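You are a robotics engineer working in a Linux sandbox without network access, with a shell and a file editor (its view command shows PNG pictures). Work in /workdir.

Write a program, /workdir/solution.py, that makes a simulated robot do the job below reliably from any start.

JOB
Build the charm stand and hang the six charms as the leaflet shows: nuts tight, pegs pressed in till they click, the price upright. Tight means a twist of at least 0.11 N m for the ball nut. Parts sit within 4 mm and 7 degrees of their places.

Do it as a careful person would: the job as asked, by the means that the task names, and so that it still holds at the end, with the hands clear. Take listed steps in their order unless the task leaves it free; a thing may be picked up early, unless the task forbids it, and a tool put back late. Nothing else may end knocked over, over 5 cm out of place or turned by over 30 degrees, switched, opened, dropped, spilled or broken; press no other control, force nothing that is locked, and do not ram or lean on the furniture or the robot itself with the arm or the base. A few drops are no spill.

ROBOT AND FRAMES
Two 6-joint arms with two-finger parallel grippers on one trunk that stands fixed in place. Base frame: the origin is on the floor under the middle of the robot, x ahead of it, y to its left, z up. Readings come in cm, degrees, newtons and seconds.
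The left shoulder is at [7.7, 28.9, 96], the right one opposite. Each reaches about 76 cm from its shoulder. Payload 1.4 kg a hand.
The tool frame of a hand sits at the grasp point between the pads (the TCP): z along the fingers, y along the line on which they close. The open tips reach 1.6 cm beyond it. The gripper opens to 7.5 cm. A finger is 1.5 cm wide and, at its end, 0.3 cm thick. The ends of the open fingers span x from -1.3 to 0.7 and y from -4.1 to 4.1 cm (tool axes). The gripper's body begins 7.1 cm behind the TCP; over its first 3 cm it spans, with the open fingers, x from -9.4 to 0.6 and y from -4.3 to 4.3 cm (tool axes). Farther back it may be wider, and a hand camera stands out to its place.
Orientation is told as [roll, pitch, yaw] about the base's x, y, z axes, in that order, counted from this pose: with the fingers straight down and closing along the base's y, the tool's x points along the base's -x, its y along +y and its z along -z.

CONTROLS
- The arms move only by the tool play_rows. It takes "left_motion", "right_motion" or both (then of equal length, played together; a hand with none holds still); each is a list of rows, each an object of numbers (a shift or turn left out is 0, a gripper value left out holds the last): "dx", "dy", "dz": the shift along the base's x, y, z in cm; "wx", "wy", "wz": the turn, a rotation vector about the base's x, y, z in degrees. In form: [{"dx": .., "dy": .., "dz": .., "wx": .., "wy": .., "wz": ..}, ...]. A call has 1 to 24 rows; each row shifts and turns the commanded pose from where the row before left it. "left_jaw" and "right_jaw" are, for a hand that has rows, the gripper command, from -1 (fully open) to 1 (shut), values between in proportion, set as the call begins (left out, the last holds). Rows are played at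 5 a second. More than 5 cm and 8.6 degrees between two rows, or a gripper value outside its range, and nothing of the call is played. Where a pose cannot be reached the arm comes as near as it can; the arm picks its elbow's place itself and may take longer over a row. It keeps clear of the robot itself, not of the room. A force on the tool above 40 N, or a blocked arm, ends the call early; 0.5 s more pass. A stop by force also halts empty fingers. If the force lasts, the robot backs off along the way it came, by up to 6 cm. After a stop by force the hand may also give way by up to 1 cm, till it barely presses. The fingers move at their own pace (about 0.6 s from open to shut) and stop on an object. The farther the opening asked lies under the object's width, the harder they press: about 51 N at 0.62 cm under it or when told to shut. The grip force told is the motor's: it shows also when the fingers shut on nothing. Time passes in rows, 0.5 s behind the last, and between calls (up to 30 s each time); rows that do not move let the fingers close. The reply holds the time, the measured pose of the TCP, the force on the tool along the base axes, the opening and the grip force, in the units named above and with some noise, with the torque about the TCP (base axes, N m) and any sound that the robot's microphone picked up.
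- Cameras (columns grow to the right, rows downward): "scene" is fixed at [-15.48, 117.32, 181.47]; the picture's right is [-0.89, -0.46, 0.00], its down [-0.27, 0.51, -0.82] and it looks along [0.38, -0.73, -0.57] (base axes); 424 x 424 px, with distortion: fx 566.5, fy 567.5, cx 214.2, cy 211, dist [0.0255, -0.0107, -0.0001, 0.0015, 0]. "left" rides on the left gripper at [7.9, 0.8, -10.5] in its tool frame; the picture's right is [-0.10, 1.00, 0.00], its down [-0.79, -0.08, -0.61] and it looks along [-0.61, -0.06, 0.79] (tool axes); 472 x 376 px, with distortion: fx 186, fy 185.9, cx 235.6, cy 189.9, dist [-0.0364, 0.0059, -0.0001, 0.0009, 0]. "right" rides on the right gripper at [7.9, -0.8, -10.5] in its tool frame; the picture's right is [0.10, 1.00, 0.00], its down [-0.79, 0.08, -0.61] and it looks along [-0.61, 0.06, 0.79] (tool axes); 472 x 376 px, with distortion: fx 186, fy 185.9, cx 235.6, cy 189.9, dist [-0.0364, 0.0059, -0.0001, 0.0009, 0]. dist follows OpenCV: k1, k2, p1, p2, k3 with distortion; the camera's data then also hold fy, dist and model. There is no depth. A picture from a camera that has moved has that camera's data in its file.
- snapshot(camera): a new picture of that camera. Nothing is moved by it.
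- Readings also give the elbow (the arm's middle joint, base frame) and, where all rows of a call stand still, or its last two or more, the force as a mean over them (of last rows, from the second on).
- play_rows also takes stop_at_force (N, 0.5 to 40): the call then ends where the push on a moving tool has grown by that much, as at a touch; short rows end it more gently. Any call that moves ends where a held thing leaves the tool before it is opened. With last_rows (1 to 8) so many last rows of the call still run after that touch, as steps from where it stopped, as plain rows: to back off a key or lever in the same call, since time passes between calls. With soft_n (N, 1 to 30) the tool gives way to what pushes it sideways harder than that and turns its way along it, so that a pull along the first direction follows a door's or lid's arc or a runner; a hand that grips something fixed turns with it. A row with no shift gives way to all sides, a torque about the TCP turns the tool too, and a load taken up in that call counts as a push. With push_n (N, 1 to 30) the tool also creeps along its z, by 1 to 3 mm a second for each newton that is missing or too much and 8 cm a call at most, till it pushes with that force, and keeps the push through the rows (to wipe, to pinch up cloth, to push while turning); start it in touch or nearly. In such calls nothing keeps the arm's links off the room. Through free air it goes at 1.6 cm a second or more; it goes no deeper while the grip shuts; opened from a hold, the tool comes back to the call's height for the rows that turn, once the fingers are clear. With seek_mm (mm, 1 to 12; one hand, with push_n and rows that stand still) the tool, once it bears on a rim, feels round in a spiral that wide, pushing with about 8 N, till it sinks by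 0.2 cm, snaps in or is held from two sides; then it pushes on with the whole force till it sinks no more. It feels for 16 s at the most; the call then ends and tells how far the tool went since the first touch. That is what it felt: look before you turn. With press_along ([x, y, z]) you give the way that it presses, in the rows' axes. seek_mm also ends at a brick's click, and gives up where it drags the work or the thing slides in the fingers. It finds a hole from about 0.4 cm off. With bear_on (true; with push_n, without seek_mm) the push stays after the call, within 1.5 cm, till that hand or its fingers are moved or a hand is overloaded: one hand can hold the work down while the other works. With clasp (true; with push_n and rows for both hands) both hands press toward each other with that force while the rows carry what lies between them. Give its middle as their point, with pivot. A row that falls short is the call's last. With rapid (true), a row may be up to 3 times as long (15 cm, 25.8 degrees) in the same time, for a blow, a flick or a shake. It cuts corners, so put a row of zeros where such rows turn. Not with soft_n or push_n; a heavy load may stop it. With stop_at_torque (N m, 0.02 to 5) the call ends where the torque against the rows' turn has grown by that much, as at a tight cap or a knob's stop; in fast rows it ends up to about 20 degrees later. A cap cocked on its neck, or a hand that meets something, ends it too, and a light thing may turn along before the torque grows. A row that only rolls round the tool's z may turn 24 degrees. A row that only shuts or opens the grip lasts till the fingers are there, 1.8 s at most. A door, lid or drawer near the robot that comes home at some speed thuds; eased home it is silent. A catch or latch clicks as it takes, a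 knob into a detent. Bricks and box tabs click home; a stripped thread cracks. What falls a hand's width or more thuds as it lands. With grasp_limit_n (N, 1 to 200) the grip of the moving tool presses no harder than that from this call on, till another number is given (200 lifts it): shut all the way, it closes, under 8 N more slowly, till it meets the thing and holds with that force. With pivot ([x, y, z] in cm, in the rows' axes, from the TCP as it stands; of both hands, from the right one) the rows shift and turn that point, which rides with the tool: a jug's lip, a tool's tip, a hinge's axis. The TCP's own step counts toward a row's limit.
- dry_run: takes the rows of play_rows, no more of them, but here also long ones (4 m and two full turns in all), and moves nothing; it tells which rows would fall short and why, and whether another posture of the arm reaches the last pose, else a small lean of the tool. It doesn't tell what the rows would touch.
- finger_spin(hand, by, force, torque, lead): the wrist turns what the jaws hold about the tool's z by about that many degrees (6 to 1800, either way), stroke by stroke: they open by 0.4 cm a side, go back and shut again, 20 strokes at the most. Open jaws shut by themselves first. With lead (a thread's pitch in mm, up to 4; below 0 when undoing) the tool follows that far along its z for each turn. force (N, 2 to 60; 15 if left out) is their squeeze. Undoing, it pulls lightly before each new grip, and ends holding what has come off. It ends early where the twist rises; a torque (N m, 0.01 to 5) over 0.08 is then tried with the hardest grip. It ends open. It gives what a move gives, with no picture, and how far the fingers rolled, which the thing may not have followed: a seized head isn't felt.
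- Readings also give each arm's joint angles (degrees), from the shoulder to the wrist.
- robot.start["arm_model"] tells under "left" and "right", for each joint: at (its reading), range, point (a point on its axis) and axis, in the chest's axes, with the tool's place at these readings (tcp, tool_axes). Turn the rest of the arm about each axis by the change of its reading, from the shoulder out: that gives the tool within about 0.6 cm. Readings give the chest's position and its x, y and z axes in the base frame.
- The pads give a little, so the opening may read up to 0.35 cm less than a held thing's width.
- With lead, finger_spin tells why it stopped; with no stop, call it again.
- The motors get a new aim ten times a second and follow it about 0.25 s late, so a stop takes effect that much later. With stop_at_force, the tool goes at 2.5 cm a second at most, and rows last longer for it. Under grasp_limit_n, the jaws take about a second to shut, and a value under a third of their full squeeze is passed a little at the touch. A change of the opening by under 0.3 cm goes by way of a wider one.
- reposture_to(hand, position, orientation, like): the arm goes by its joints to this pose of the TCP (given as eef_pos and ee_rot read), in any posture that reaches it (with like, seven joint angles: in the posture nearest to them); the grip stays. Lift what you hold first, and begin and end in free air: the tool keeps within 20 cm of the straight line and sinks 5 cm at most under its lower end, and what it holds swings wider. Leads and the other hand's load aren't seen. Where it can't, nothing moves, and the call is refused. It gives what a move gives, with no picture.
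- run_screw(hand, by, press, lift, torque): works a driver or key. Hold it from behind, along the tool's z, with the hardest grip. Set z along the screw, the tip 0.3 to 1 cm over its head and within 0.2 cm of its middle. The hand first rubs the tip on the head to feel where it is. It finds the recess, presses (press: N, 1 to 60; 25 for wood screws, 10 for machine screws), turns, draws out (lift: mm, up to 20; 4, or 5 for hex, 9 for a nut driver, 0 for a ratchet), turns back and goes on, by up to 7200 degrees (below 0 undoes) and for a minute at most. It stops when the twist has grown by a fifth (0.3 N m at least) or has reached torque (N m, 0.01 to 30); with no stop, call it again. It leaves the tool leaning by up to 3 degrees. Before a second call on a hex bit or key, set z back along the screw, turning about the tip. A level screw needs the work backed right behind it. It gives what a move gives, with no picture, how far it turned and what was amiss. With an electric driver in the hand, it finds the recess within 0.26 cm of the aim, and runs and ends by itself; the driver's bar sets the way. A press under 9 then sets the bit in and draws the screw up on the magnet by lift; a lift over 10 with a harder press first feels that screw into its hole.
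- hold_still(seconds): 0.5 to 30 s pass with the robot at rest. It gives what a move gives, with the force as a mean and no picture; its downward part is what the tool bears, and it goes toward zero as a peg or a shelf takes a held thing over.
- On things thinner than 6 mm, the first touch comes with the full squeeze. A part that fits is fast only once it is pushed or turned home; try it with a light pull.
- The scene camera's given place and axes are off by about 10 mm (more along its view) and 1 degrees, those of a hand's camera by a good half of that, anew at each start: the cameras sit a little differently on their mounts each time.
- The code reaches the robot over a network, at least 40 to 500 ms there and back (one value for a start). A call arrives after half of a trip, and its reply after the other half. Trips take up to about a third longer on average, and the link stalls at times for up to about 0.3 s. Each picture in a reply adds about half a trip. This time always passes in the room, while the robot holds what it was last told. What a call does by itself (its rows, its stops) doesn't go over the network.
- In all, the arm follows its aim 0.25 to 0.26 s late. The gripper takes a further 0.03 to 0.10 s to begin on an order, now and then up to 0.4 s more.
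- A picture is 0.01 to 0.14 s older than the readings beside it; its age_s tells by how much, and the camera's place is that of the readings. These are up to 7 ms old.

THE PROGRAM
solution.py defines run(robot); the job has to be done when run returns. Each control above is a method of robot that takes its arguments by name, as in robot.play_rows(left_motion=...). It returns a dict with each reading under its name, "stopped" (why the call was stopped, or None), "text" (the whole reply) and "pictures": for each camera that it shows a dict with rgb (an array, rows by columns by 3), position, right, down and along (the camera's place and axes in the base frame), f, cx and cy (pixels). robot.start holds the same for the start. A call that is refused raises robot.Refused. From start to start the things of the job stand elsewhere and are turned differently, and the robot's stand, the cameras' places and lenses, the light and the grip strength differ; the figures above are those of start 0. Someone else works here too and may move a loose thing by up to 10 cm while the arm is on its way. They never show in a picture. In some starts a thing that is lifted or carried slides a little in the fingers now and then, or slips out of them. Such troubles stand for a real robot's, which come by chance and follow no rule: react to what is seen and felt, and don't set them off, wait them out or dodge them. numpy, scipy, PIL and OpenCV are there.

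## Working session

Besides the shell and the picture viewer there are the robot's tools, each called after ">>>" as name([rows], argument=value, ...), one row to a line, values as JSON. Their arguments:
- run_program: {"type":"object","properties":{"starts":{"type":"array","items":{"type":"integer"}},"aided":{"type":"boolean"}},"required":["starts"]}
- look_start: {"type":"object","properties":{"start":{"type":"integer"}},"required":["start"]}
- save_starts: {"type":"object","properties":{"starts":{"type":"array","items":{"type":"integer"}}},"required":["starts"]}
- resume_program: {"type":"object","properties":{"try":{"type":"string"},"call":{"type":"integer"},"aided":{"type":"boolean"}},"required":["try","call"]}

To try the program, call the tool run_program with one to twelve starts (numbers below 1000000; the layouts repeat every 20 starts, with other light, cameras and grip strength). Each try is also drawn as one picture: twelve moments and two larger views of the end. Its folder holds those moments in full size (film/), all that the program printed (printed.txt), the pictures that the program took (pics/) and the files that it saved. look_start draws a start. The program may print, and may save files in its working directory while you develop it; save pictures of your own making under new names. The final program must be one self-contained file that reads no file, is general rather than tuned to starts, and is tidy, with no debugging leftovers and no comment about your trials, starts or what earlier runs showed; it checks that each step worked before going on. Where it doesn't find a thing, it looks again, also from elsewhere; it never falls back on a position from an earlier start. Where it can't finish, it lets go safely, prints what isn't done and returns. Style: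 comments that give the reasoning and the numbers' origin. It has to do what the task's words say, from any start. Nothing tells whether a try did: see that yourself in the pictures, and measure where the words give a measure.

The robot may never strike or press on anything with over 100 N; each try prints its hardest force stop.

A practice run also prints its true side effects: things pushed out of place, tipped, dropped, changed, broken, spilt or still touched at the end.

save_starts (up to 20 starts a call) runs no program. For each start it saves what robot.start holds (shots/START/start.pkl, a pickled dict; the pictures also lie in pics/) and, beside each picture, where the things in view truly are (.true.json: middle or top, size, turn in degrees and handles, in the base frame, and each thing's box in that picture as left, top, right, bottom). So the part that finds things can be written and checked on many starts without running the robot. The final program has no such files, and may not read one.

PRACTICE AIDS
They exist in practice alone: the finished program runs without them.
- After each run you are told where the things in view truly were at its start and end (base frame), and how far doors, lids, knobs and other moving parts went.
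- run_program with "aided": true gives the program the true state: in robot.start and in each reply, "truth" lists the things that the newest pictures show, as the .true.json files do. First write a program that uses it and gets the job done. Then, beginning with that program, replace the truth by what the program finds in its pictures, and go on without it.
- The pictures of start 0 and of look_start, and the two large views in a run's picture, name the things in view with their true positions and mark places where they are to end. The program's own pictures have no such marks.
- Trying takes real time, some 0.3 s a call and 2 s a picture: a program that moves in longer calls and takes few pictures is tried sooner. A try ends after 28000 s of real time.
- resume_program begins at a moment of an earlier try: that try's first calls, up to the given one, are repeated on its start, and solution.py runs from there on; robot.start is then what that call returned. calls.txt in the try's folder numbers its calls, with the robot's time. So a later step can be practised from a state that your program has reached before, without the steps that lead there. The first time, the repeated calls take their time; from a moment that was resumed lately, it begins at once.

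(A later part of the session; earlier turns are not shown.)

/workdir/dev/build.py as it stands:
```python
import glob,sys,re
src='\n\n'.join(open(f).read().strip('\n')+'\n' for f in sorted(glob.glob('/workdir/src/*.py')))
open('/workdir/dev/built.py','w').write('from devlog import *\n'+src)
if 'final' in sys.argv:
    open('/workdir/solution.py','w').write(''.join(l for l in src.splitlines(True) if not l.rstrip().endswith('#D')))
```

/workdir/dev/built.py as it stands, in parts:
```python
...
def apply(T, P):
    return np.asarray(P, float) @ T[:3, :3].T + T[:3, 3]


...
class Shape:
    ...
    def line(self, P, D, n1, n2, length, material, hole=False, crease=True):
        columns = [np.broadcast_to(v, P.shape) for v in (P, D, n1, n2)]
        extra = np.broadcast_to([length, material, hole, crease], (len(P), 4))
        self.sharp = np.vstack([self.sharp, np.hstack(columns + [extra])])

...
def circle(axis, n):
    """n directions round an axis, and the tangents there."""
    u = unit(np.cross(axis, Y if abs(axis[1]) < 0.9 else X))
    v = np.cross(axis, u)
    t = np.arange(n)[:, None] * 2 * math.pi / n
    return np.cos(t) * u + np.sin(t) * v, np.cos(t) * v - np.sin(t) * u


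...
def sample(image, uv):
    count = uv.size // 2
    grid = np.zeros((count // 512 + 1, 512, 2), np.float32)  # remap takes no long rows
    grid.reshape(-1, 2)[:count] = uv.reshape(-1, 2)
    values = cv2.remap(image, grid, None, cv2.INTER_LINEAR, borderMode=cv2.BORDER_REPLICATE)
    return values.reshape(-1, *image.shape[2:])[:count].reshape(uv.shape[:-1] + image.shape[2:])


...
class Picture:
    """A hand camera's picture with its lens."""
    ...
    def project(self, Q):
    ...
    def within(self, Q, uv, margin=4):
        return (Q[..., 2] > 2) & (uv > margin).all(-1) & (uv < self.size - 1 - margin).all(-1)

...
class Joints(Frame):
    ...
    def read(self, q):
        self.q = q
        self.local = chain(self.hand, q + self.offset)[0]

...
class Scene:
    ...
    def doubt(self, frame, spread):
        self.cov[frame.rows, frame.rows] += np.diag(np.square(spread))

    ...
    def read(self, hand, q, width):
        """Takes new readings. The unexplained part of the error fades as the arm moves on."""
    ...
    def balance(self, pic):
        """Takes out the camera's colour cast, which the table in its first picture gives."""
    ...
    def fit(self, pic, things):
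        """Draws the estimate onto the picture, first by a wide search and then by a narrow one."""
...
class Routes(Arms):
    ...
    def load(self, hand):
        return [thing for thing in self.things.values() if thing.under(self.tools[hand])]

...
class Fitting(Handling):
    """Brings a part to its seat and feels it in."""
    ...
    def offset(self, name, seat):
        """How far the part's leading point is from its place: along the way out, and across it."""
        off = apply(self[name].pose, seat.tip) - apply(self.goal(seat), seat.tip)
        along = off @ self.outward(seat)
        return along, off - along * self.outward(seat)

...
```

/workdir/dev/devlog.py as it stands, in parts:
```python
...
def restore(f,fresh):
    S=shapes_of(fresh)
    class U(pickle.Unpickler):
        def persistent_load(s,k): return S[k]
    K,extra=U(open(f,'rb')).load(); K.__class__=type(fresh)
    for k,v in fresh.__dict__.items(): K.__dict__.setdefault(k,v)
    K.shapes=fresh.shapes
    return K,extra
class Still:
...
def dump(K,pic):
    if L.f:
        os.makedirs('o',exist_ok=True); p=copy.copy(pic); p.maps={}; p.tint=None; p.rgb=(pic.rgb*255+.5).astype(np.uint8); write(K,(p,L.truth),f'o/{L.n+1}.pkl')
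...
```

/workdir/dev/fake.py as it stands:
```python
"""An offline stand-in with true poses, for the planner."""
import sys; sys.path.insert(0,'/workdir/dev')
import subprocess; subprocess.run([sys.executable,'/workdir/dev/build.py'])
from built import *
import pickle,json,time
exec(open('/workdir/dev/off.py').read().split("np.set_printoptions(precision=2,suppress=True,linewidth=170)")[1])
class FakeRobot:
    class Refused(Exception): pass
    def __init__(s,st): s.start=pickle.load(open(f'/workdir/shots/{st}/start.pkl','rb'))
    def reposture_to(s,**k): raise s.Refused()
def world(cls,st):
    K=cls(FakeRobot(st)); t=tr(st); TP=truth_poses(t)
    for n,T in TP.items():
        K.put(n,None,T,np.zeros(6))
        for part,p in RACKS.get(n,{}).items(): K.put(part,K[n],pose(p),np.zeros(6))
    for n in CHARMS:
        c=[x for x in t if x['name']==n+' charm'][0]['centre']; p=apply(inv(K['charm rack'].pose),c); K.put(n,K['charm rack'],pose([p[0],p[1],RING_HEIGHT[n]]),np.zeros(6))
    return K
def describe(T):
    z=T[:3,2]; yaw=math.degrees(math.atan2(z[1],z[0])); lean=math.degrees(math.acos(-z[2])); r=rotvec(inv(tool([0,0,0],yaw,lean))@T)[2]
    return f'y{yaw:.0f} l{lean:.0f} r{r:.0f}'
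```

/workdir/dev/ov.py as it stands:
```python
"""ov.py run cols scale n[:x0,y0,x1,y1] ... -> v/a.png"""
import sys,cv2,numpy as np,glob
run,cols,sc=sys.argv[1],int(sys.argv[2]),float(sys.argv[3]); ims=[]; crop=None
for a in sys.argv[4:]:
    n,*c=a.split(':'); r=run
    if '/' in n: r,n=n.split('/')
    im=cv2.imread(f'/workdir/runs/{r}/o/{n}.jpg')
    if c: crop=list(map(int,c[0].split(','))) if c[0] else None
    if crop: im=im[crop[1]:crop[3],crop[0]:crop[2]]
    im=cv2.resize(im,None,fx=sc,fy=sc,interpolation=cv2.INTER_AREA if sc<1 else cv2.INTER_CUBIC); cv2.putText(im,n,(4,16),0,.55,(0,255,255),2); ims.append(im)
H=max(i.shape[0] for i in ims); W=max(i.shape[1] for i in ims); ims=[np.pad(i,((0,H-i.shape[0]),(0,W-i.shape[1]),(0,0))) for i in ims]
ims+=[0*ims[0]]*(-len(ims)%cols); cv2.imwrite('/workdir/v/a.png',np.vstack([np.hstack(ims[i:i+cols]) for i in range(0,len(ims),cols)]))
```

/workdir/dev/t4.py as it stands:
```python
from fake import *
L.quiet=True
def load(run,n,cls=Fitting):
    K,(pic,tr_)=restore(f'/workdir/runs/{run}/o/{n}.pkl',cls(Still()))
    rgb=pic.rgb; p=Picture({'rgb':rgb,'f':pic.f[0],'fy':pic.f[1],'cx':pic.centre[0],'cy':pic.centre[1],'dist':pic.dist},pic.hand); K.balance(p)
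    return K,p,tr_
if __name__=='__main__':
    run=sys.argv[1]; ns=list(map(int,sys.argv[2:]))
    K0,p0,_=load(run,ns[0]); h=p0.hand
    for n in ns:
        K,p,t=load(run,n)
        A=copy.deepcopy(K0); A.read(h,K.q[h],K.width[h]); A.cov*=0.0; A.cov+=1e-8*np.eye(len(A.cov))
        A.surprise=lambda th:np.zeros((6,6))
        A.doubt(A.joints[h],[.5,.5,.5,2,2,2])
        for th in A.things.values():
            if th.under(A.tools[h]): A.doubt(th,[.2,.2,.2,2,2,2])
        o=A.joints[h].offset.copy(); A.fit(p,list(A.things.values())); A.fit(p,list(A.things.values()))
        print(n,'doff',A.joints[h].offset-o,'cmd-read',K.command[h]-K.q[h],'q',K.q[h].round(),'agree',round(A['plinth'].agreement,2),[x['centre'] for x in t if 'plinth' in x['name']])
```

>>> run_program(starts=[2,13])

```text
start 2: the program ran to its end; ended at 297 s after 622 calls; force stops 0; side effects: none; picture: runs/014_start2/film.png
truly, at the start (base frame, cm): stand plinth middle [59.2, -4.7, 74.9], turned -90.0 degrees; stand post middle [66.0, 27.4, 83.5], turned -90.0 degrees; stand post middle [66.0, 20.4, 83.5], turned -90.0 degrees; peg rail middle [37.0, -8.1, 75.2], turned -89.0 degrees; star charm middle [56.8, -34.4, 77.8], turned -90.0 degrees; flower charm middle [47.8, -28.8, 77.9], turned -90.0 degrees; cloud charm middle [65.8, -34.4, 77.5], turned -90.0 degrees; butterfly charm middle [56.8, -28.8, 77.8], turned -90.0 degrees; tree charm middle [47.8, -34.4, 77.8], turned -90.0 degrees; house charm middle [65.8, -28.8, 77.8], turned -90.0 degrees; header sign middle [57.5, 24.0, 77.9], turned -90.0 degrees; price board middle [49.5, 24.0, 77.7], turned -90.0 degrees; ball nut middle [39.2, 21.5, 75.2], turned -31.0 degrees; ball nut middle [39.4, 12.0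, 75.2], turned -87.0 degrees; charm peg middle [48.5, 6.8, 75.8], turned -92.0 degrees; charm peg middle [48.3, 2.7, 75.8], turned -92.0 degrees
truly, at the end (base frame, cm): stand plinth middle [59.2, -4.7, 74.9], turned -90.0 degrees; stand post middle [66.0, 27.4, 83.5], turned -90.0 degrees; stand post middle [66.0, 20.4, 83.5], turned -90.0 degrees; peg rail middle [37.0, -8.1, 75.2], turned -89.0 degrees; star charm middle [56.8, -34.4, 77.8], turned -90.0 degrees; flower charm middle [47.8, -28.8, 77.9], turned -90.0 degrees; cloud charm middle [65.8, -34.4, 77.5], turned -90.0 degrees; butterfly charm middle [56.8, -28.8, 77.8], turned -90.0 degrees; tree charm middle [47.8, -34.4, 77.8], turned -90.0 degrees; house charm middle [65.8, -28.8, 77.8], turned -90.0 degrees; header sign middle [57.5, 24.0, 77.9], turned -90.0 degrees; price board middle [49.5, 24.0, 77.7], turned -90.0 degrees; ball nut middle [39.2, 21.5, 75.2], turned -31.0 degrees; ball nut middle [39.4, 12.0, 75.2], turned -87.0 degrees; charm peg middle [48.5, 6.8, 75.8], turned -92.0 degrees; charm peg middle [48.3, 2.7, 75.8], turned -92.0 degrees

start 13: the program ran to its end; ended at 340 s after 622 calls; force stops 0; side effects: none; picture: runs/014_start13/film.png
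truly, at the start (base frame, cm): stand plinth middle [55.7, -10.5, 74.9], turned -96.0 degrees; stand post middle [59.6, 23.7, 83.5], turned -94.0 degrees; stand post middle [59.1, 16.8, 83.5], turned -94.0 degrees; peg rail middle [31.2, -0.7, 75.2], turned -93.0 degrees; star charm middle [47.8, -43.4, 77.8], turned -111.0 degrees; flower charm middle [41.4, -35.0, 77.9], turned -111.0 degrees; cloud charm middle [56.2, -46.7, 77.5], turned -111.0 degrees; butterfly charm middle [49.8, -38.2, 77.8], turned -111.0 degrees; tree charm middle [39.4, -40.2, 77.8], turned -111.0 degrees; house charm middle [58.2, -41.5, 77.8], turned -111.0 degrees; header sign middle [50.9, 20.8, 77.9], turned -94.0 degrees; price board middle [42.9, 21.3, 77.7], turned -94.0 degrees; ball nut middle [37.6, 7.1, 75.2], turned 139.0 degrees; ball nut middle [34.4, 23.1, 75.2], turned -131.0 degrees; charm peg middle [39.3, 0.6, 75.8], turned -76.0 degrees; charm peg middle [40.3, -3.4, 75.8], turned -76.0 degrees
truly, at the end (base frame, cm): stand plinth middle [55.7, -10.5, 74.9], turned -96.0 degrees; stand post middle [59.6, 23.7, 83.5], turned -94.0 degrees; stand post middle [59.1, 16.8, 83.5], turned -94.0 degrees; peg rail middle [31.2, -0.7, 75.2], turned -93.0 degrees; star charm middle [47.8, -43.4, 77.8], turned -111.0 degrees; flower charm middle [41.4, -35.0, 77.9], turned -111.0 degrees; cloud charm middle [56.2, -46.7, 77.5], turned -111.0 degrees; butterfly charm middle [49.8, -38.2, 77.8], turned -111.0 degrees; tree charm middle [39.4, -40.2, 77.8], turned -111.0 degrees; house charm middle [58.2, -41.5, 77.8], turned -111.0 degrees; header sign middle [50.9, 20.8, 77.9], turned -94.0 degrees; price board middle [42.9, 21.3, 77.7], turned -94.0 degrees; ball nut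 middle [37.6, 7.1, 75.2], turned 139.0 degrees; ball nut middle [34.4, 23.1, 75.2], turned -131.0 degrees; charm peg middle [39.3, 0.6, 75.8], turned -76.0 degrees; charm peg middle [40.3, -3.4, 75.8], turned -76.0 degrees
```

```bash
cd /workdir/dev && cat > t5.py <<'E'
from fake import *
L.quiet=True
out={}
for run in ('014_start2','014_start13'):
    K,rec=restore(f'/workdir/runs/{run}/rec.pkl',Fitting(Still())); K.surprise=lambda th:np.zeros((6,6))
    last={}
    for i,(j,s,h,cmd,q,pic) in enumerate(rec):
        p=Picture({'rgb':pic.rgb,'f':pic.f[0],'fy':pic.f[1],'cx':pic.centre[0],'cy':pic.centre[1],'dist':pic.dist},h); K.balance(p)
        K.joints[h].read(q)
        K.cov=1e-9*np.eye(len(K.cov))
        if last.get(h)!=j: K.doubt(K.tools[h],[.2,.2,.2,.4,.4,.4]); K.fit(p,list(K.things.values())); K.cov=1e-9*np.eye(len(K.cov)); last[h]=j
        K.doubt(K.joints[h],np.eye(6)[j]*.6); K.fit(p,list(K.things.values()))
        out.setdefault((run,h,j),[]).append((cmd[j],q[j],q[j]+K.joints[h].offset[j],*q))
pickle.dump(out,open('/tmp/h.pkl','wb'))
E
python3 t5.py; cat > /tmp/p.py <<'E'
import pickle,numpy as np,cv2
out=pickle.load(open('/tmp/h.pkl','rb'))
W=260;im=np.full((4*W,6*W,3),255,np.uint8)
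for r,(run,h) in enumerate([(a,b) for a in('014_start2','014_start13') for b in('left','right')]):
  for j in range(6):
    a=np.array(out[run,h,j])[:,:3]; a=a-a.mean(0); R=[1.4,3.2,2.6,2.6,2,2][j]
    f=lambda x,y:(int(j*W+W/2+x/R*W/2),int(r*W+W/2-y/R*W/2))
    for g in np.arange(-3,3.1,.5):
        if abs(g)<R: cv2.line(im,f(g,-R),f(g,R),(225,)*3); cv2.line(im,f(-R,g),f(R,g),(225,)*3)
    for k,c in((1,(255,0,0)),(2,(0,0,255))):
        for p,q in zip(a,a[1:]): cv2.line(im,f(p[0],p[k]),f(q[0],q[k]),c,1,cv2.LINE_AA); cv2.circle(im,f(q[0],q[k]),2,c,-1)
    cv2.rectangle(im,f(-R,R),f(R,-R),(0,0,0)); cv2.putText(im,f'{run[4:]} {h} j{j+1}',(j*W+5,r*W+15),0,.45,(0,0,0))
cv2.imwrite('/workdir/v/a.png',im)
E
python3 /tmp/p.py
```

```text
(no output)
```

View /workdir/v/a.png

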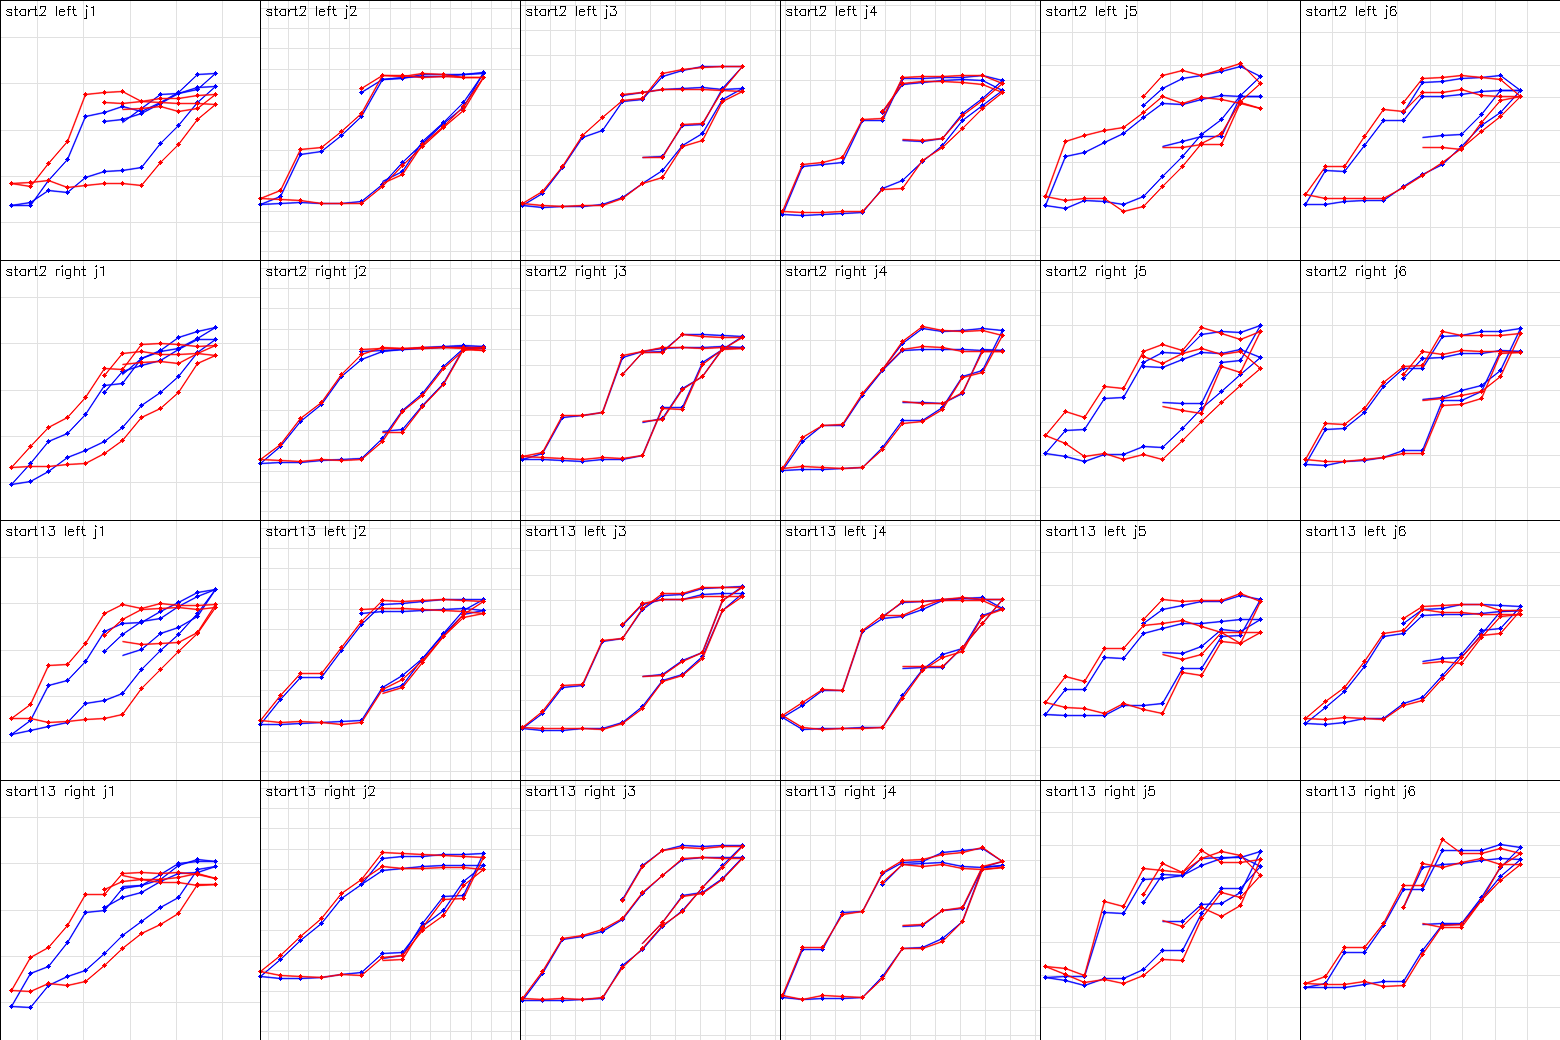

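```bash
cat > /tmp/p.py <<'E'
import pickle,numpy as np
np.set_printoptions(precision=3,suppress=True,linewidth=170)
out=pickle.load(open('/tmp/h.pkl','rb'))
for j in range(6):
  for (run,h,jj),a in out.items():
    if jj!=j: continue
    a=np.array(a); d=a[:,0]-a[:,1]; e=a[:,1]-a[:,2]
    A=np.c_[d,np.ones(len(d))]; c=np.linalg.lstsq(A,e,rcond=None)[0]; s=f'j{j+1} {run} {h} lin {c[0]:.3f} res {np.std(A@c-e):.3f}'
    for w in (.2,.5):
        A=np.c_[np.tanh(d/w),np.ones(len(d))]; c=np.linalg.lstsq(A,e,rcond=None)[0]; s+=f' | tanh{w} {c[0]:.3f} res {np.std(A@c-e):.3f}'
    dc=np.diff(a[:,0]); dq=np.diff(a[:,2]); mv=np.abs(dq)>.1; t=(a[1:,0]-a[1:,2]); up=t[mv&(dc>0)]; dn=t[mv&(dc<0)]
    print(s,'band',round((up.mean()-dn.mean())/2,2),'sd',round(up.std(),2),round(dn.std(),2),'q',a[0,3:].round())
E
python3 /tmp/p.py
```

```text
j1 014_start2 left lin 0.505 res 0.067 | tanh0.2 0.208 res 0.056 | tanh0.5 0.318 res 0.059 band 0.57 sd 0.05 0.03 q [19. 14. 93. 35. 92.  5.]
j1 014_start2 right lin 0.567 res 0.068 | tanh0.2 0.205 res 0.066 | tanh0.5 0.343 res 0.064 band 0.42 sd 0.07 0.05 q [12. 12. 96. 39. 91. -1.]
j1 014_start13 left lin 0.560 res 0.054 | tanh0.2 0.196 res 0.063 | tanh0.5 0.327 res 0.054 band 0.5 sd 0.04 0.05 q [18. 15. 92. 37. 92.  5.]
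j1 014_start13 right lin 0.544 res 0.054 | tanh0.2 0.191 res 0.043 | tanh0.5 0.317 res 0.049 band 0.44 sd 0.09 0.06 q [11. 10. 96. 35. 89.  5.]
j2 014_start2 left lin 0.077 res 0.027 | tanh0.2 0.081 res 0.033 | tanh0.5 0.088 res 0.029 band 1.26 sd 0.11 0.21 q [19. 14. 92. 35. 91.  5.]
j2 014_start2 right lin 0.047 res 0.015 | tanh0.2 0.047 res 0.021 | tanh0.5 0.053 res 0.018 band 1.22 sd 0.17 0.08 q [12. 12. 96. 38. 91. -2.]
j2 014_start13 left lin 0.066 res 0.017 | tanh0.2 0.065 res 0.023 | tanh0.5 0.073 res 0.019 band 1.21 sd 0.16 0.16 q [18. 16. 91. 37. 92.  4.]
j2 014_start13 right lin 0.077 res 0.021 | tanh0.2 0.077 res 0.042 | tanh0.5 0.088 res 0.035 band 1.24 sd 0.73 0.09 q [11. 11. 96. 34. 88.  5.]
j3 014_start2 left lin 0.045 res 0.048 | tanh0.2 0.033 res 0.051 | tanh0.5 0.042 res 0.050 band 0.96 sd 0.23 0.16 q [19. 16. 92. 35. 91.  5.]
j3 014_start2 right lin 0.019 res 0.020 | tanh0.2 0.013 res 0.021 | tanh0.5 0.016 res 0.021 band 0.68 sd 0.09 0.19 q [12. 14. 96. 38. 91. -2.]
j3 014_start13 left lin 0.025 res 0.018 | tanh0.2 0.020 res 0.020 | tanh0.5 0.026 res 0.019 band 0.86 sd 0.23 0.2 q [18. 17. 91. 37. 92.  4.]
j3 014_start13 right lin 0.014 res 0.023 | tanh0.2 0.010 res 0.022 | tanh0.5 0.011 res 0.022 band 0.65 sd 0.12 0.21 q [11. 12. 96. 34. 88.  5.]
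j4 014_start2 left lin 0.044 res 0.043 | tanh0.2 0.033 res 0.045 | tanh0.5 0.040 res 0.044 band 0.66 sd 0.14 0.62 q [19. 16. 93. 35. 91.  5.]
j4 014_start2 right lin 0.036 res 0.028 | tanh0.2 0.030 res 0.027 | tanh0.5 0.035 res 0.027 band 0.88 sd 0.2 0.16 q [12. 13. 97. 38. 91. -2.]
j4 014_start13 left lin 0.019 res 0.029 | tanh0.2 0.017 res 0.029 | tanh0.5 0.020 res 0.029 band 0.77 sd 0.46 0.55 q [18. 17. 92. 37. 92.  4.]
j4 014_start13 right lin 0.012 res 0.031 | tanh0.2 0.007 res 0.032 | tanh0.5 0.010 res 0.031 band 0.83 sd 0.29 0.48 q [11. 12. 96. 34. 88.  5.]
j5 014_start2 left lin 0.207 res 0.036 | tanh0.2 0.126 res 0.058 | tanh0.5 0.162 res 0.044 band 0.67 sd 0.08 0.33 q [19. 15. 92. 35. 91.  5.]
j5 014_start2 right lin 0.234 res 0.035 | tanh0.2 0.144 res 0.059 | tanh0.5 0.185 res 0.044 band 0.55 sd 0.63 0.53 q [12. 13. 96. 38. 91. -2.]
j5 014_start13 left lin 0.181 res 0.045 | tanh0.2 0.111 res 0.057 | tanh0.5 0.143 res 0.049 band 0.66 sd 0.31 0.46 q [18. 17. 91. 37. 92.  4.]
j5 014_start13 right lin 0.201 res 0.037 | tanh0.2 0.113 res 0.051 | tanh0.5 0.151 res 0.041 band 0.47 sd 0.46 0.3 q [11. 12. 96. 34. 88.  5.]
j6 014_start2 left lin 0.135 res 0.068 | tanh0.2 0.091 res 0.062 | tanh0.5 0.110 res 0.063 band 0.67 sd 0.13 0.43 q [19. 15. 92. 35. 92.  5.]
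j6 014_start2 right lin 0.093 res 0.031 | tanh0.2 0.054 res 0.034 | tanh0.5 0.071 res 0.031 band 0.65 sd 0.17 0.12 q [12. 12. 96. 38. 91. -2.]
j6 014_start13 left lin 0.099 res 0.022 | tanh0.2 0.059 res 0.025 | tanh0.5 0.075 res 0.022 band 0.71 sd 0.09 0.07 q [18. 16. 91. 37. 92.  4.]
j6 014_start13 right lin 0.092 res 0.045 | tanh0.2 0.048 res 0.047 | tanh0.5 0.064 res 0.045 band 0.54 sd 0.09 0.25 q [11. 12. 95. 34. 88.  5.]
```

```bash
cd /workdir && ls runs | head -20; python3 dev/ov.py 013_start2 2 0.95 35 36; ls runs/00[3-7]_start0/pics | head -50
```

```text
002_start1
003_start0
004_start14
005_start14
006_start1
006_start13
006_start14
006_start17
007_start0
007_start3
008_start0
008_start11
008_start12
008_start15
008_start2
008_start4
008_start5
008_start9
009_start0
009_start14
runs/003_start0/pics:
000_left.json
000_left.png
000_right.json
000_right.png
000_scene.json
000_scene.png
004_right.json
004_right.png
007_right.json
007_right.png
009_right.json
009_right.png
011_right.json
011_right.png
013_right.json
013_right.png
016_right.json
016_right.png
018_right.json
018_right.png
020_right.json
020_right.png
022_scene.json
022_scene.png

runs/007_start0/pics:
000_left.json
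000_left.png
000_right.json
000_right.png
000_scene.json
000_scene.png
064_right.json
064_right.png
067_right.json
067_right.png
069_right.json
069_right.png
071_right.json
071_right.png
073_right.json
073_right.png
075_right.json
075_right.png
078_right.json
078_right.png
080_right.json
080_right.png
082_right.json
```

View /workdir/v/a.png

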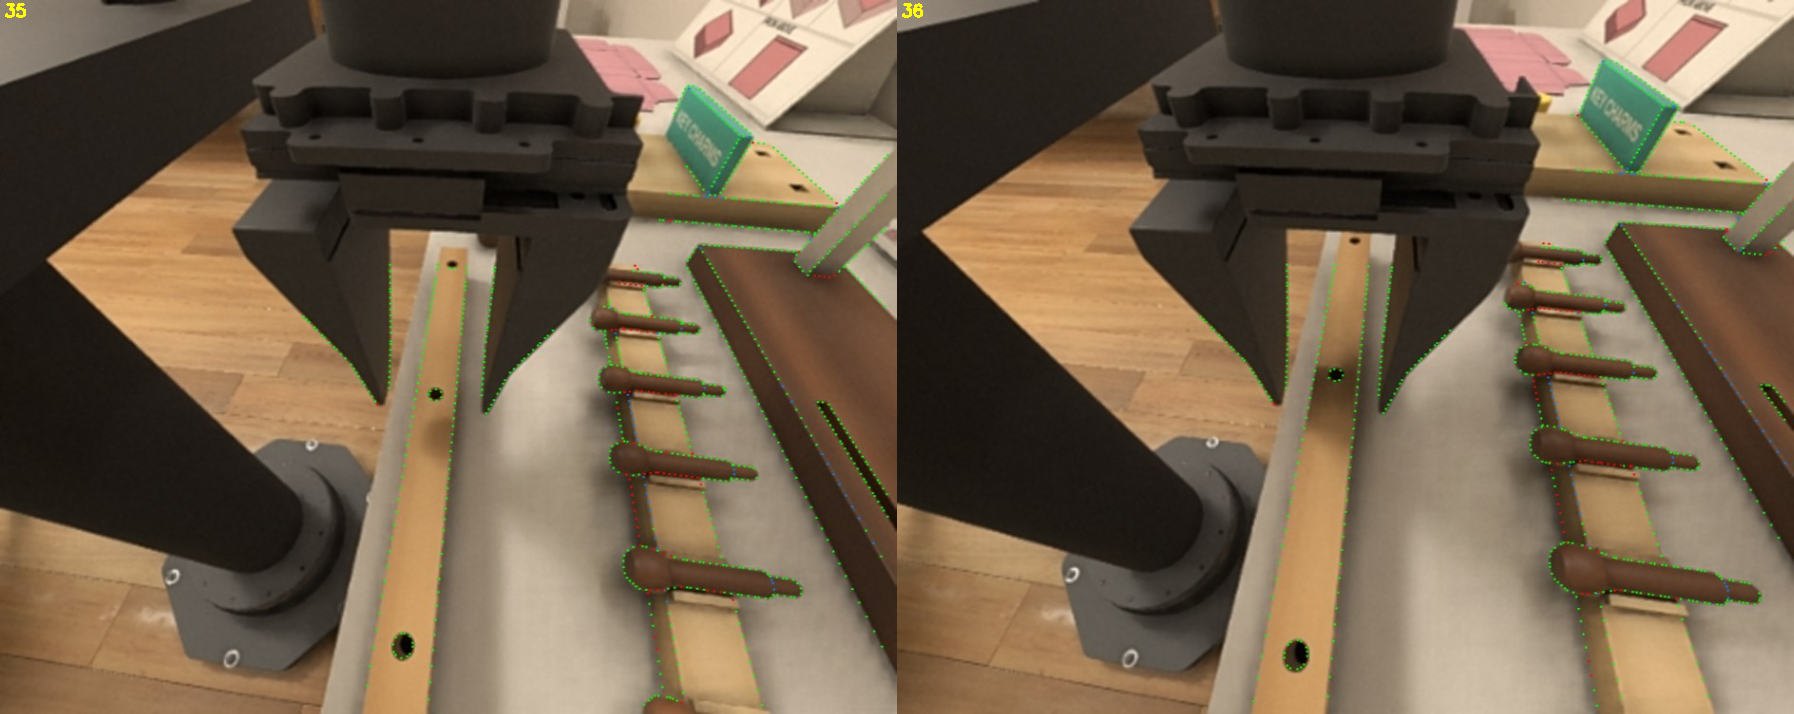

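```bash
cd /workdir/dev && cat > t6.py <<'E'
from t4 import *
ims=[]
for a in sys.argv[1:]:
    run,n=a.split('/'); K,p,t=load(run,int(n)); K.fit(p,list(K.things.values()))
    xs=np.arange(100,10,-.2); ys=np.arange(20,-75,-.2); G=np.stack(np.meshgrid(xs,ys,[TABLE],indexing='ij'),-1)[:,:,0]
    Q=apply(inv(K.eyes[p.hand].pose),G); uv=p.project(Q); im=(sample(p.rgb,uv)*p.within(Q,uv)[...,None]*255).astype(np.uint8)[:,:,::-1].copy()
    for x in range(20,100,10): cv2.line(im,(0,(100-x)*5),(8,(100-x)*5),(0,255,255)); cv2.putText(im,str(x),(10,(100-x)*5+4),0,.4,(0,255,255))
    for y in range(-70,20,10): cv2.line(im,((20-y)*5,440),((20-y)*5,450),(0,255,255)); cv2.putText(im,str(y),((20-y)*5-10,436),0,.4,(0,255,255)); im[::5,(20-y)*5]=(0,255,255)
    ims.append(im)
cv2.imwrite('/workdir/v/a.png',np.vstack([np.hstack(ims[i:i+3]) for i in range(0,len(ims),3)]))
E
python3 t6.py 013_start14/3 013_start2/3 013_start0/3 013_start14/8 012_start7/3 014_start13/4
```

```text
Traceback (most recent call last):
  File "/workdir/dev/t6.py", line 4, in <module>
    run,n=a.split('/'); K,p,t=load(run,int(n)); K.fit(p,list(K.things.values()))
                              ~~~~^^^^^^^^^^^^
  File "/workdir/dev/t4.py", line 4, in load
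    K,(pic,tr_)=restore(f'/workdir/runs/{run}/o/{n}.pkl',cls(Still()))
                ~~~~~~~^^^^^^^^^^^^^^^^^^^^^^^^^^^^^^^^^^^^^^^^^^^^^^^
  File "/workdir/dev/devlog.py", line 47, in restore
    K,extra=U(open(f,'rb')).load(); K.__class__=type(fresh)
              ~~~~^^^^^^^^
FileNotFoundError: [Errno 2] No such file or directory: '/workdir/runs/012_start7/o/3.pkl'
```

View /workdir/v/a.png

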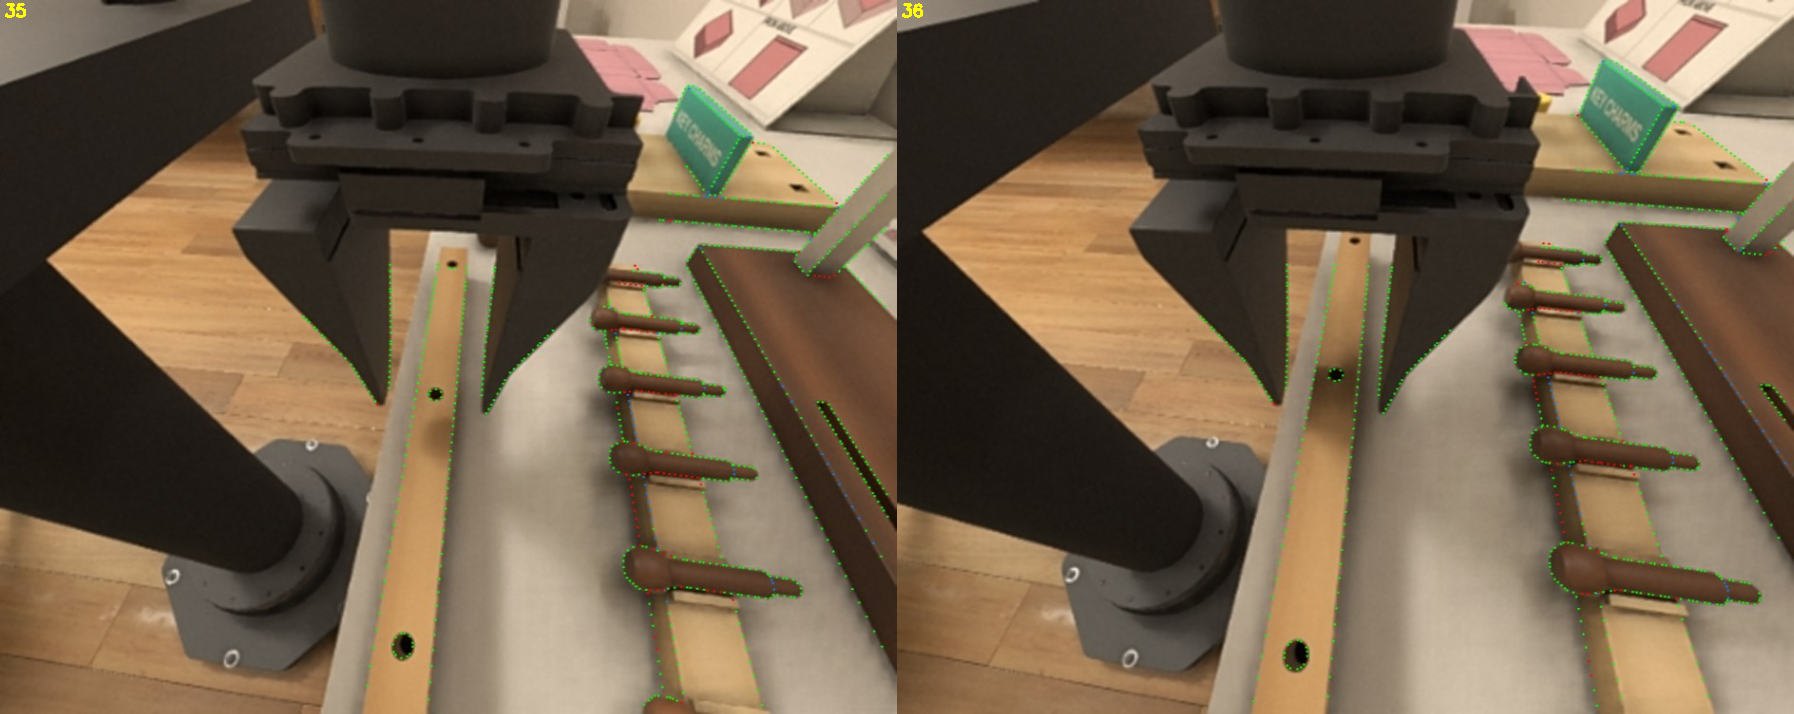

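```bash
cd /workdir/dev && python3 t6.py 013_start14/3 013_start2/3 013_start0/3 013_start14/8 014_start13/2 014_start13/6
```

```text
(no output)
```

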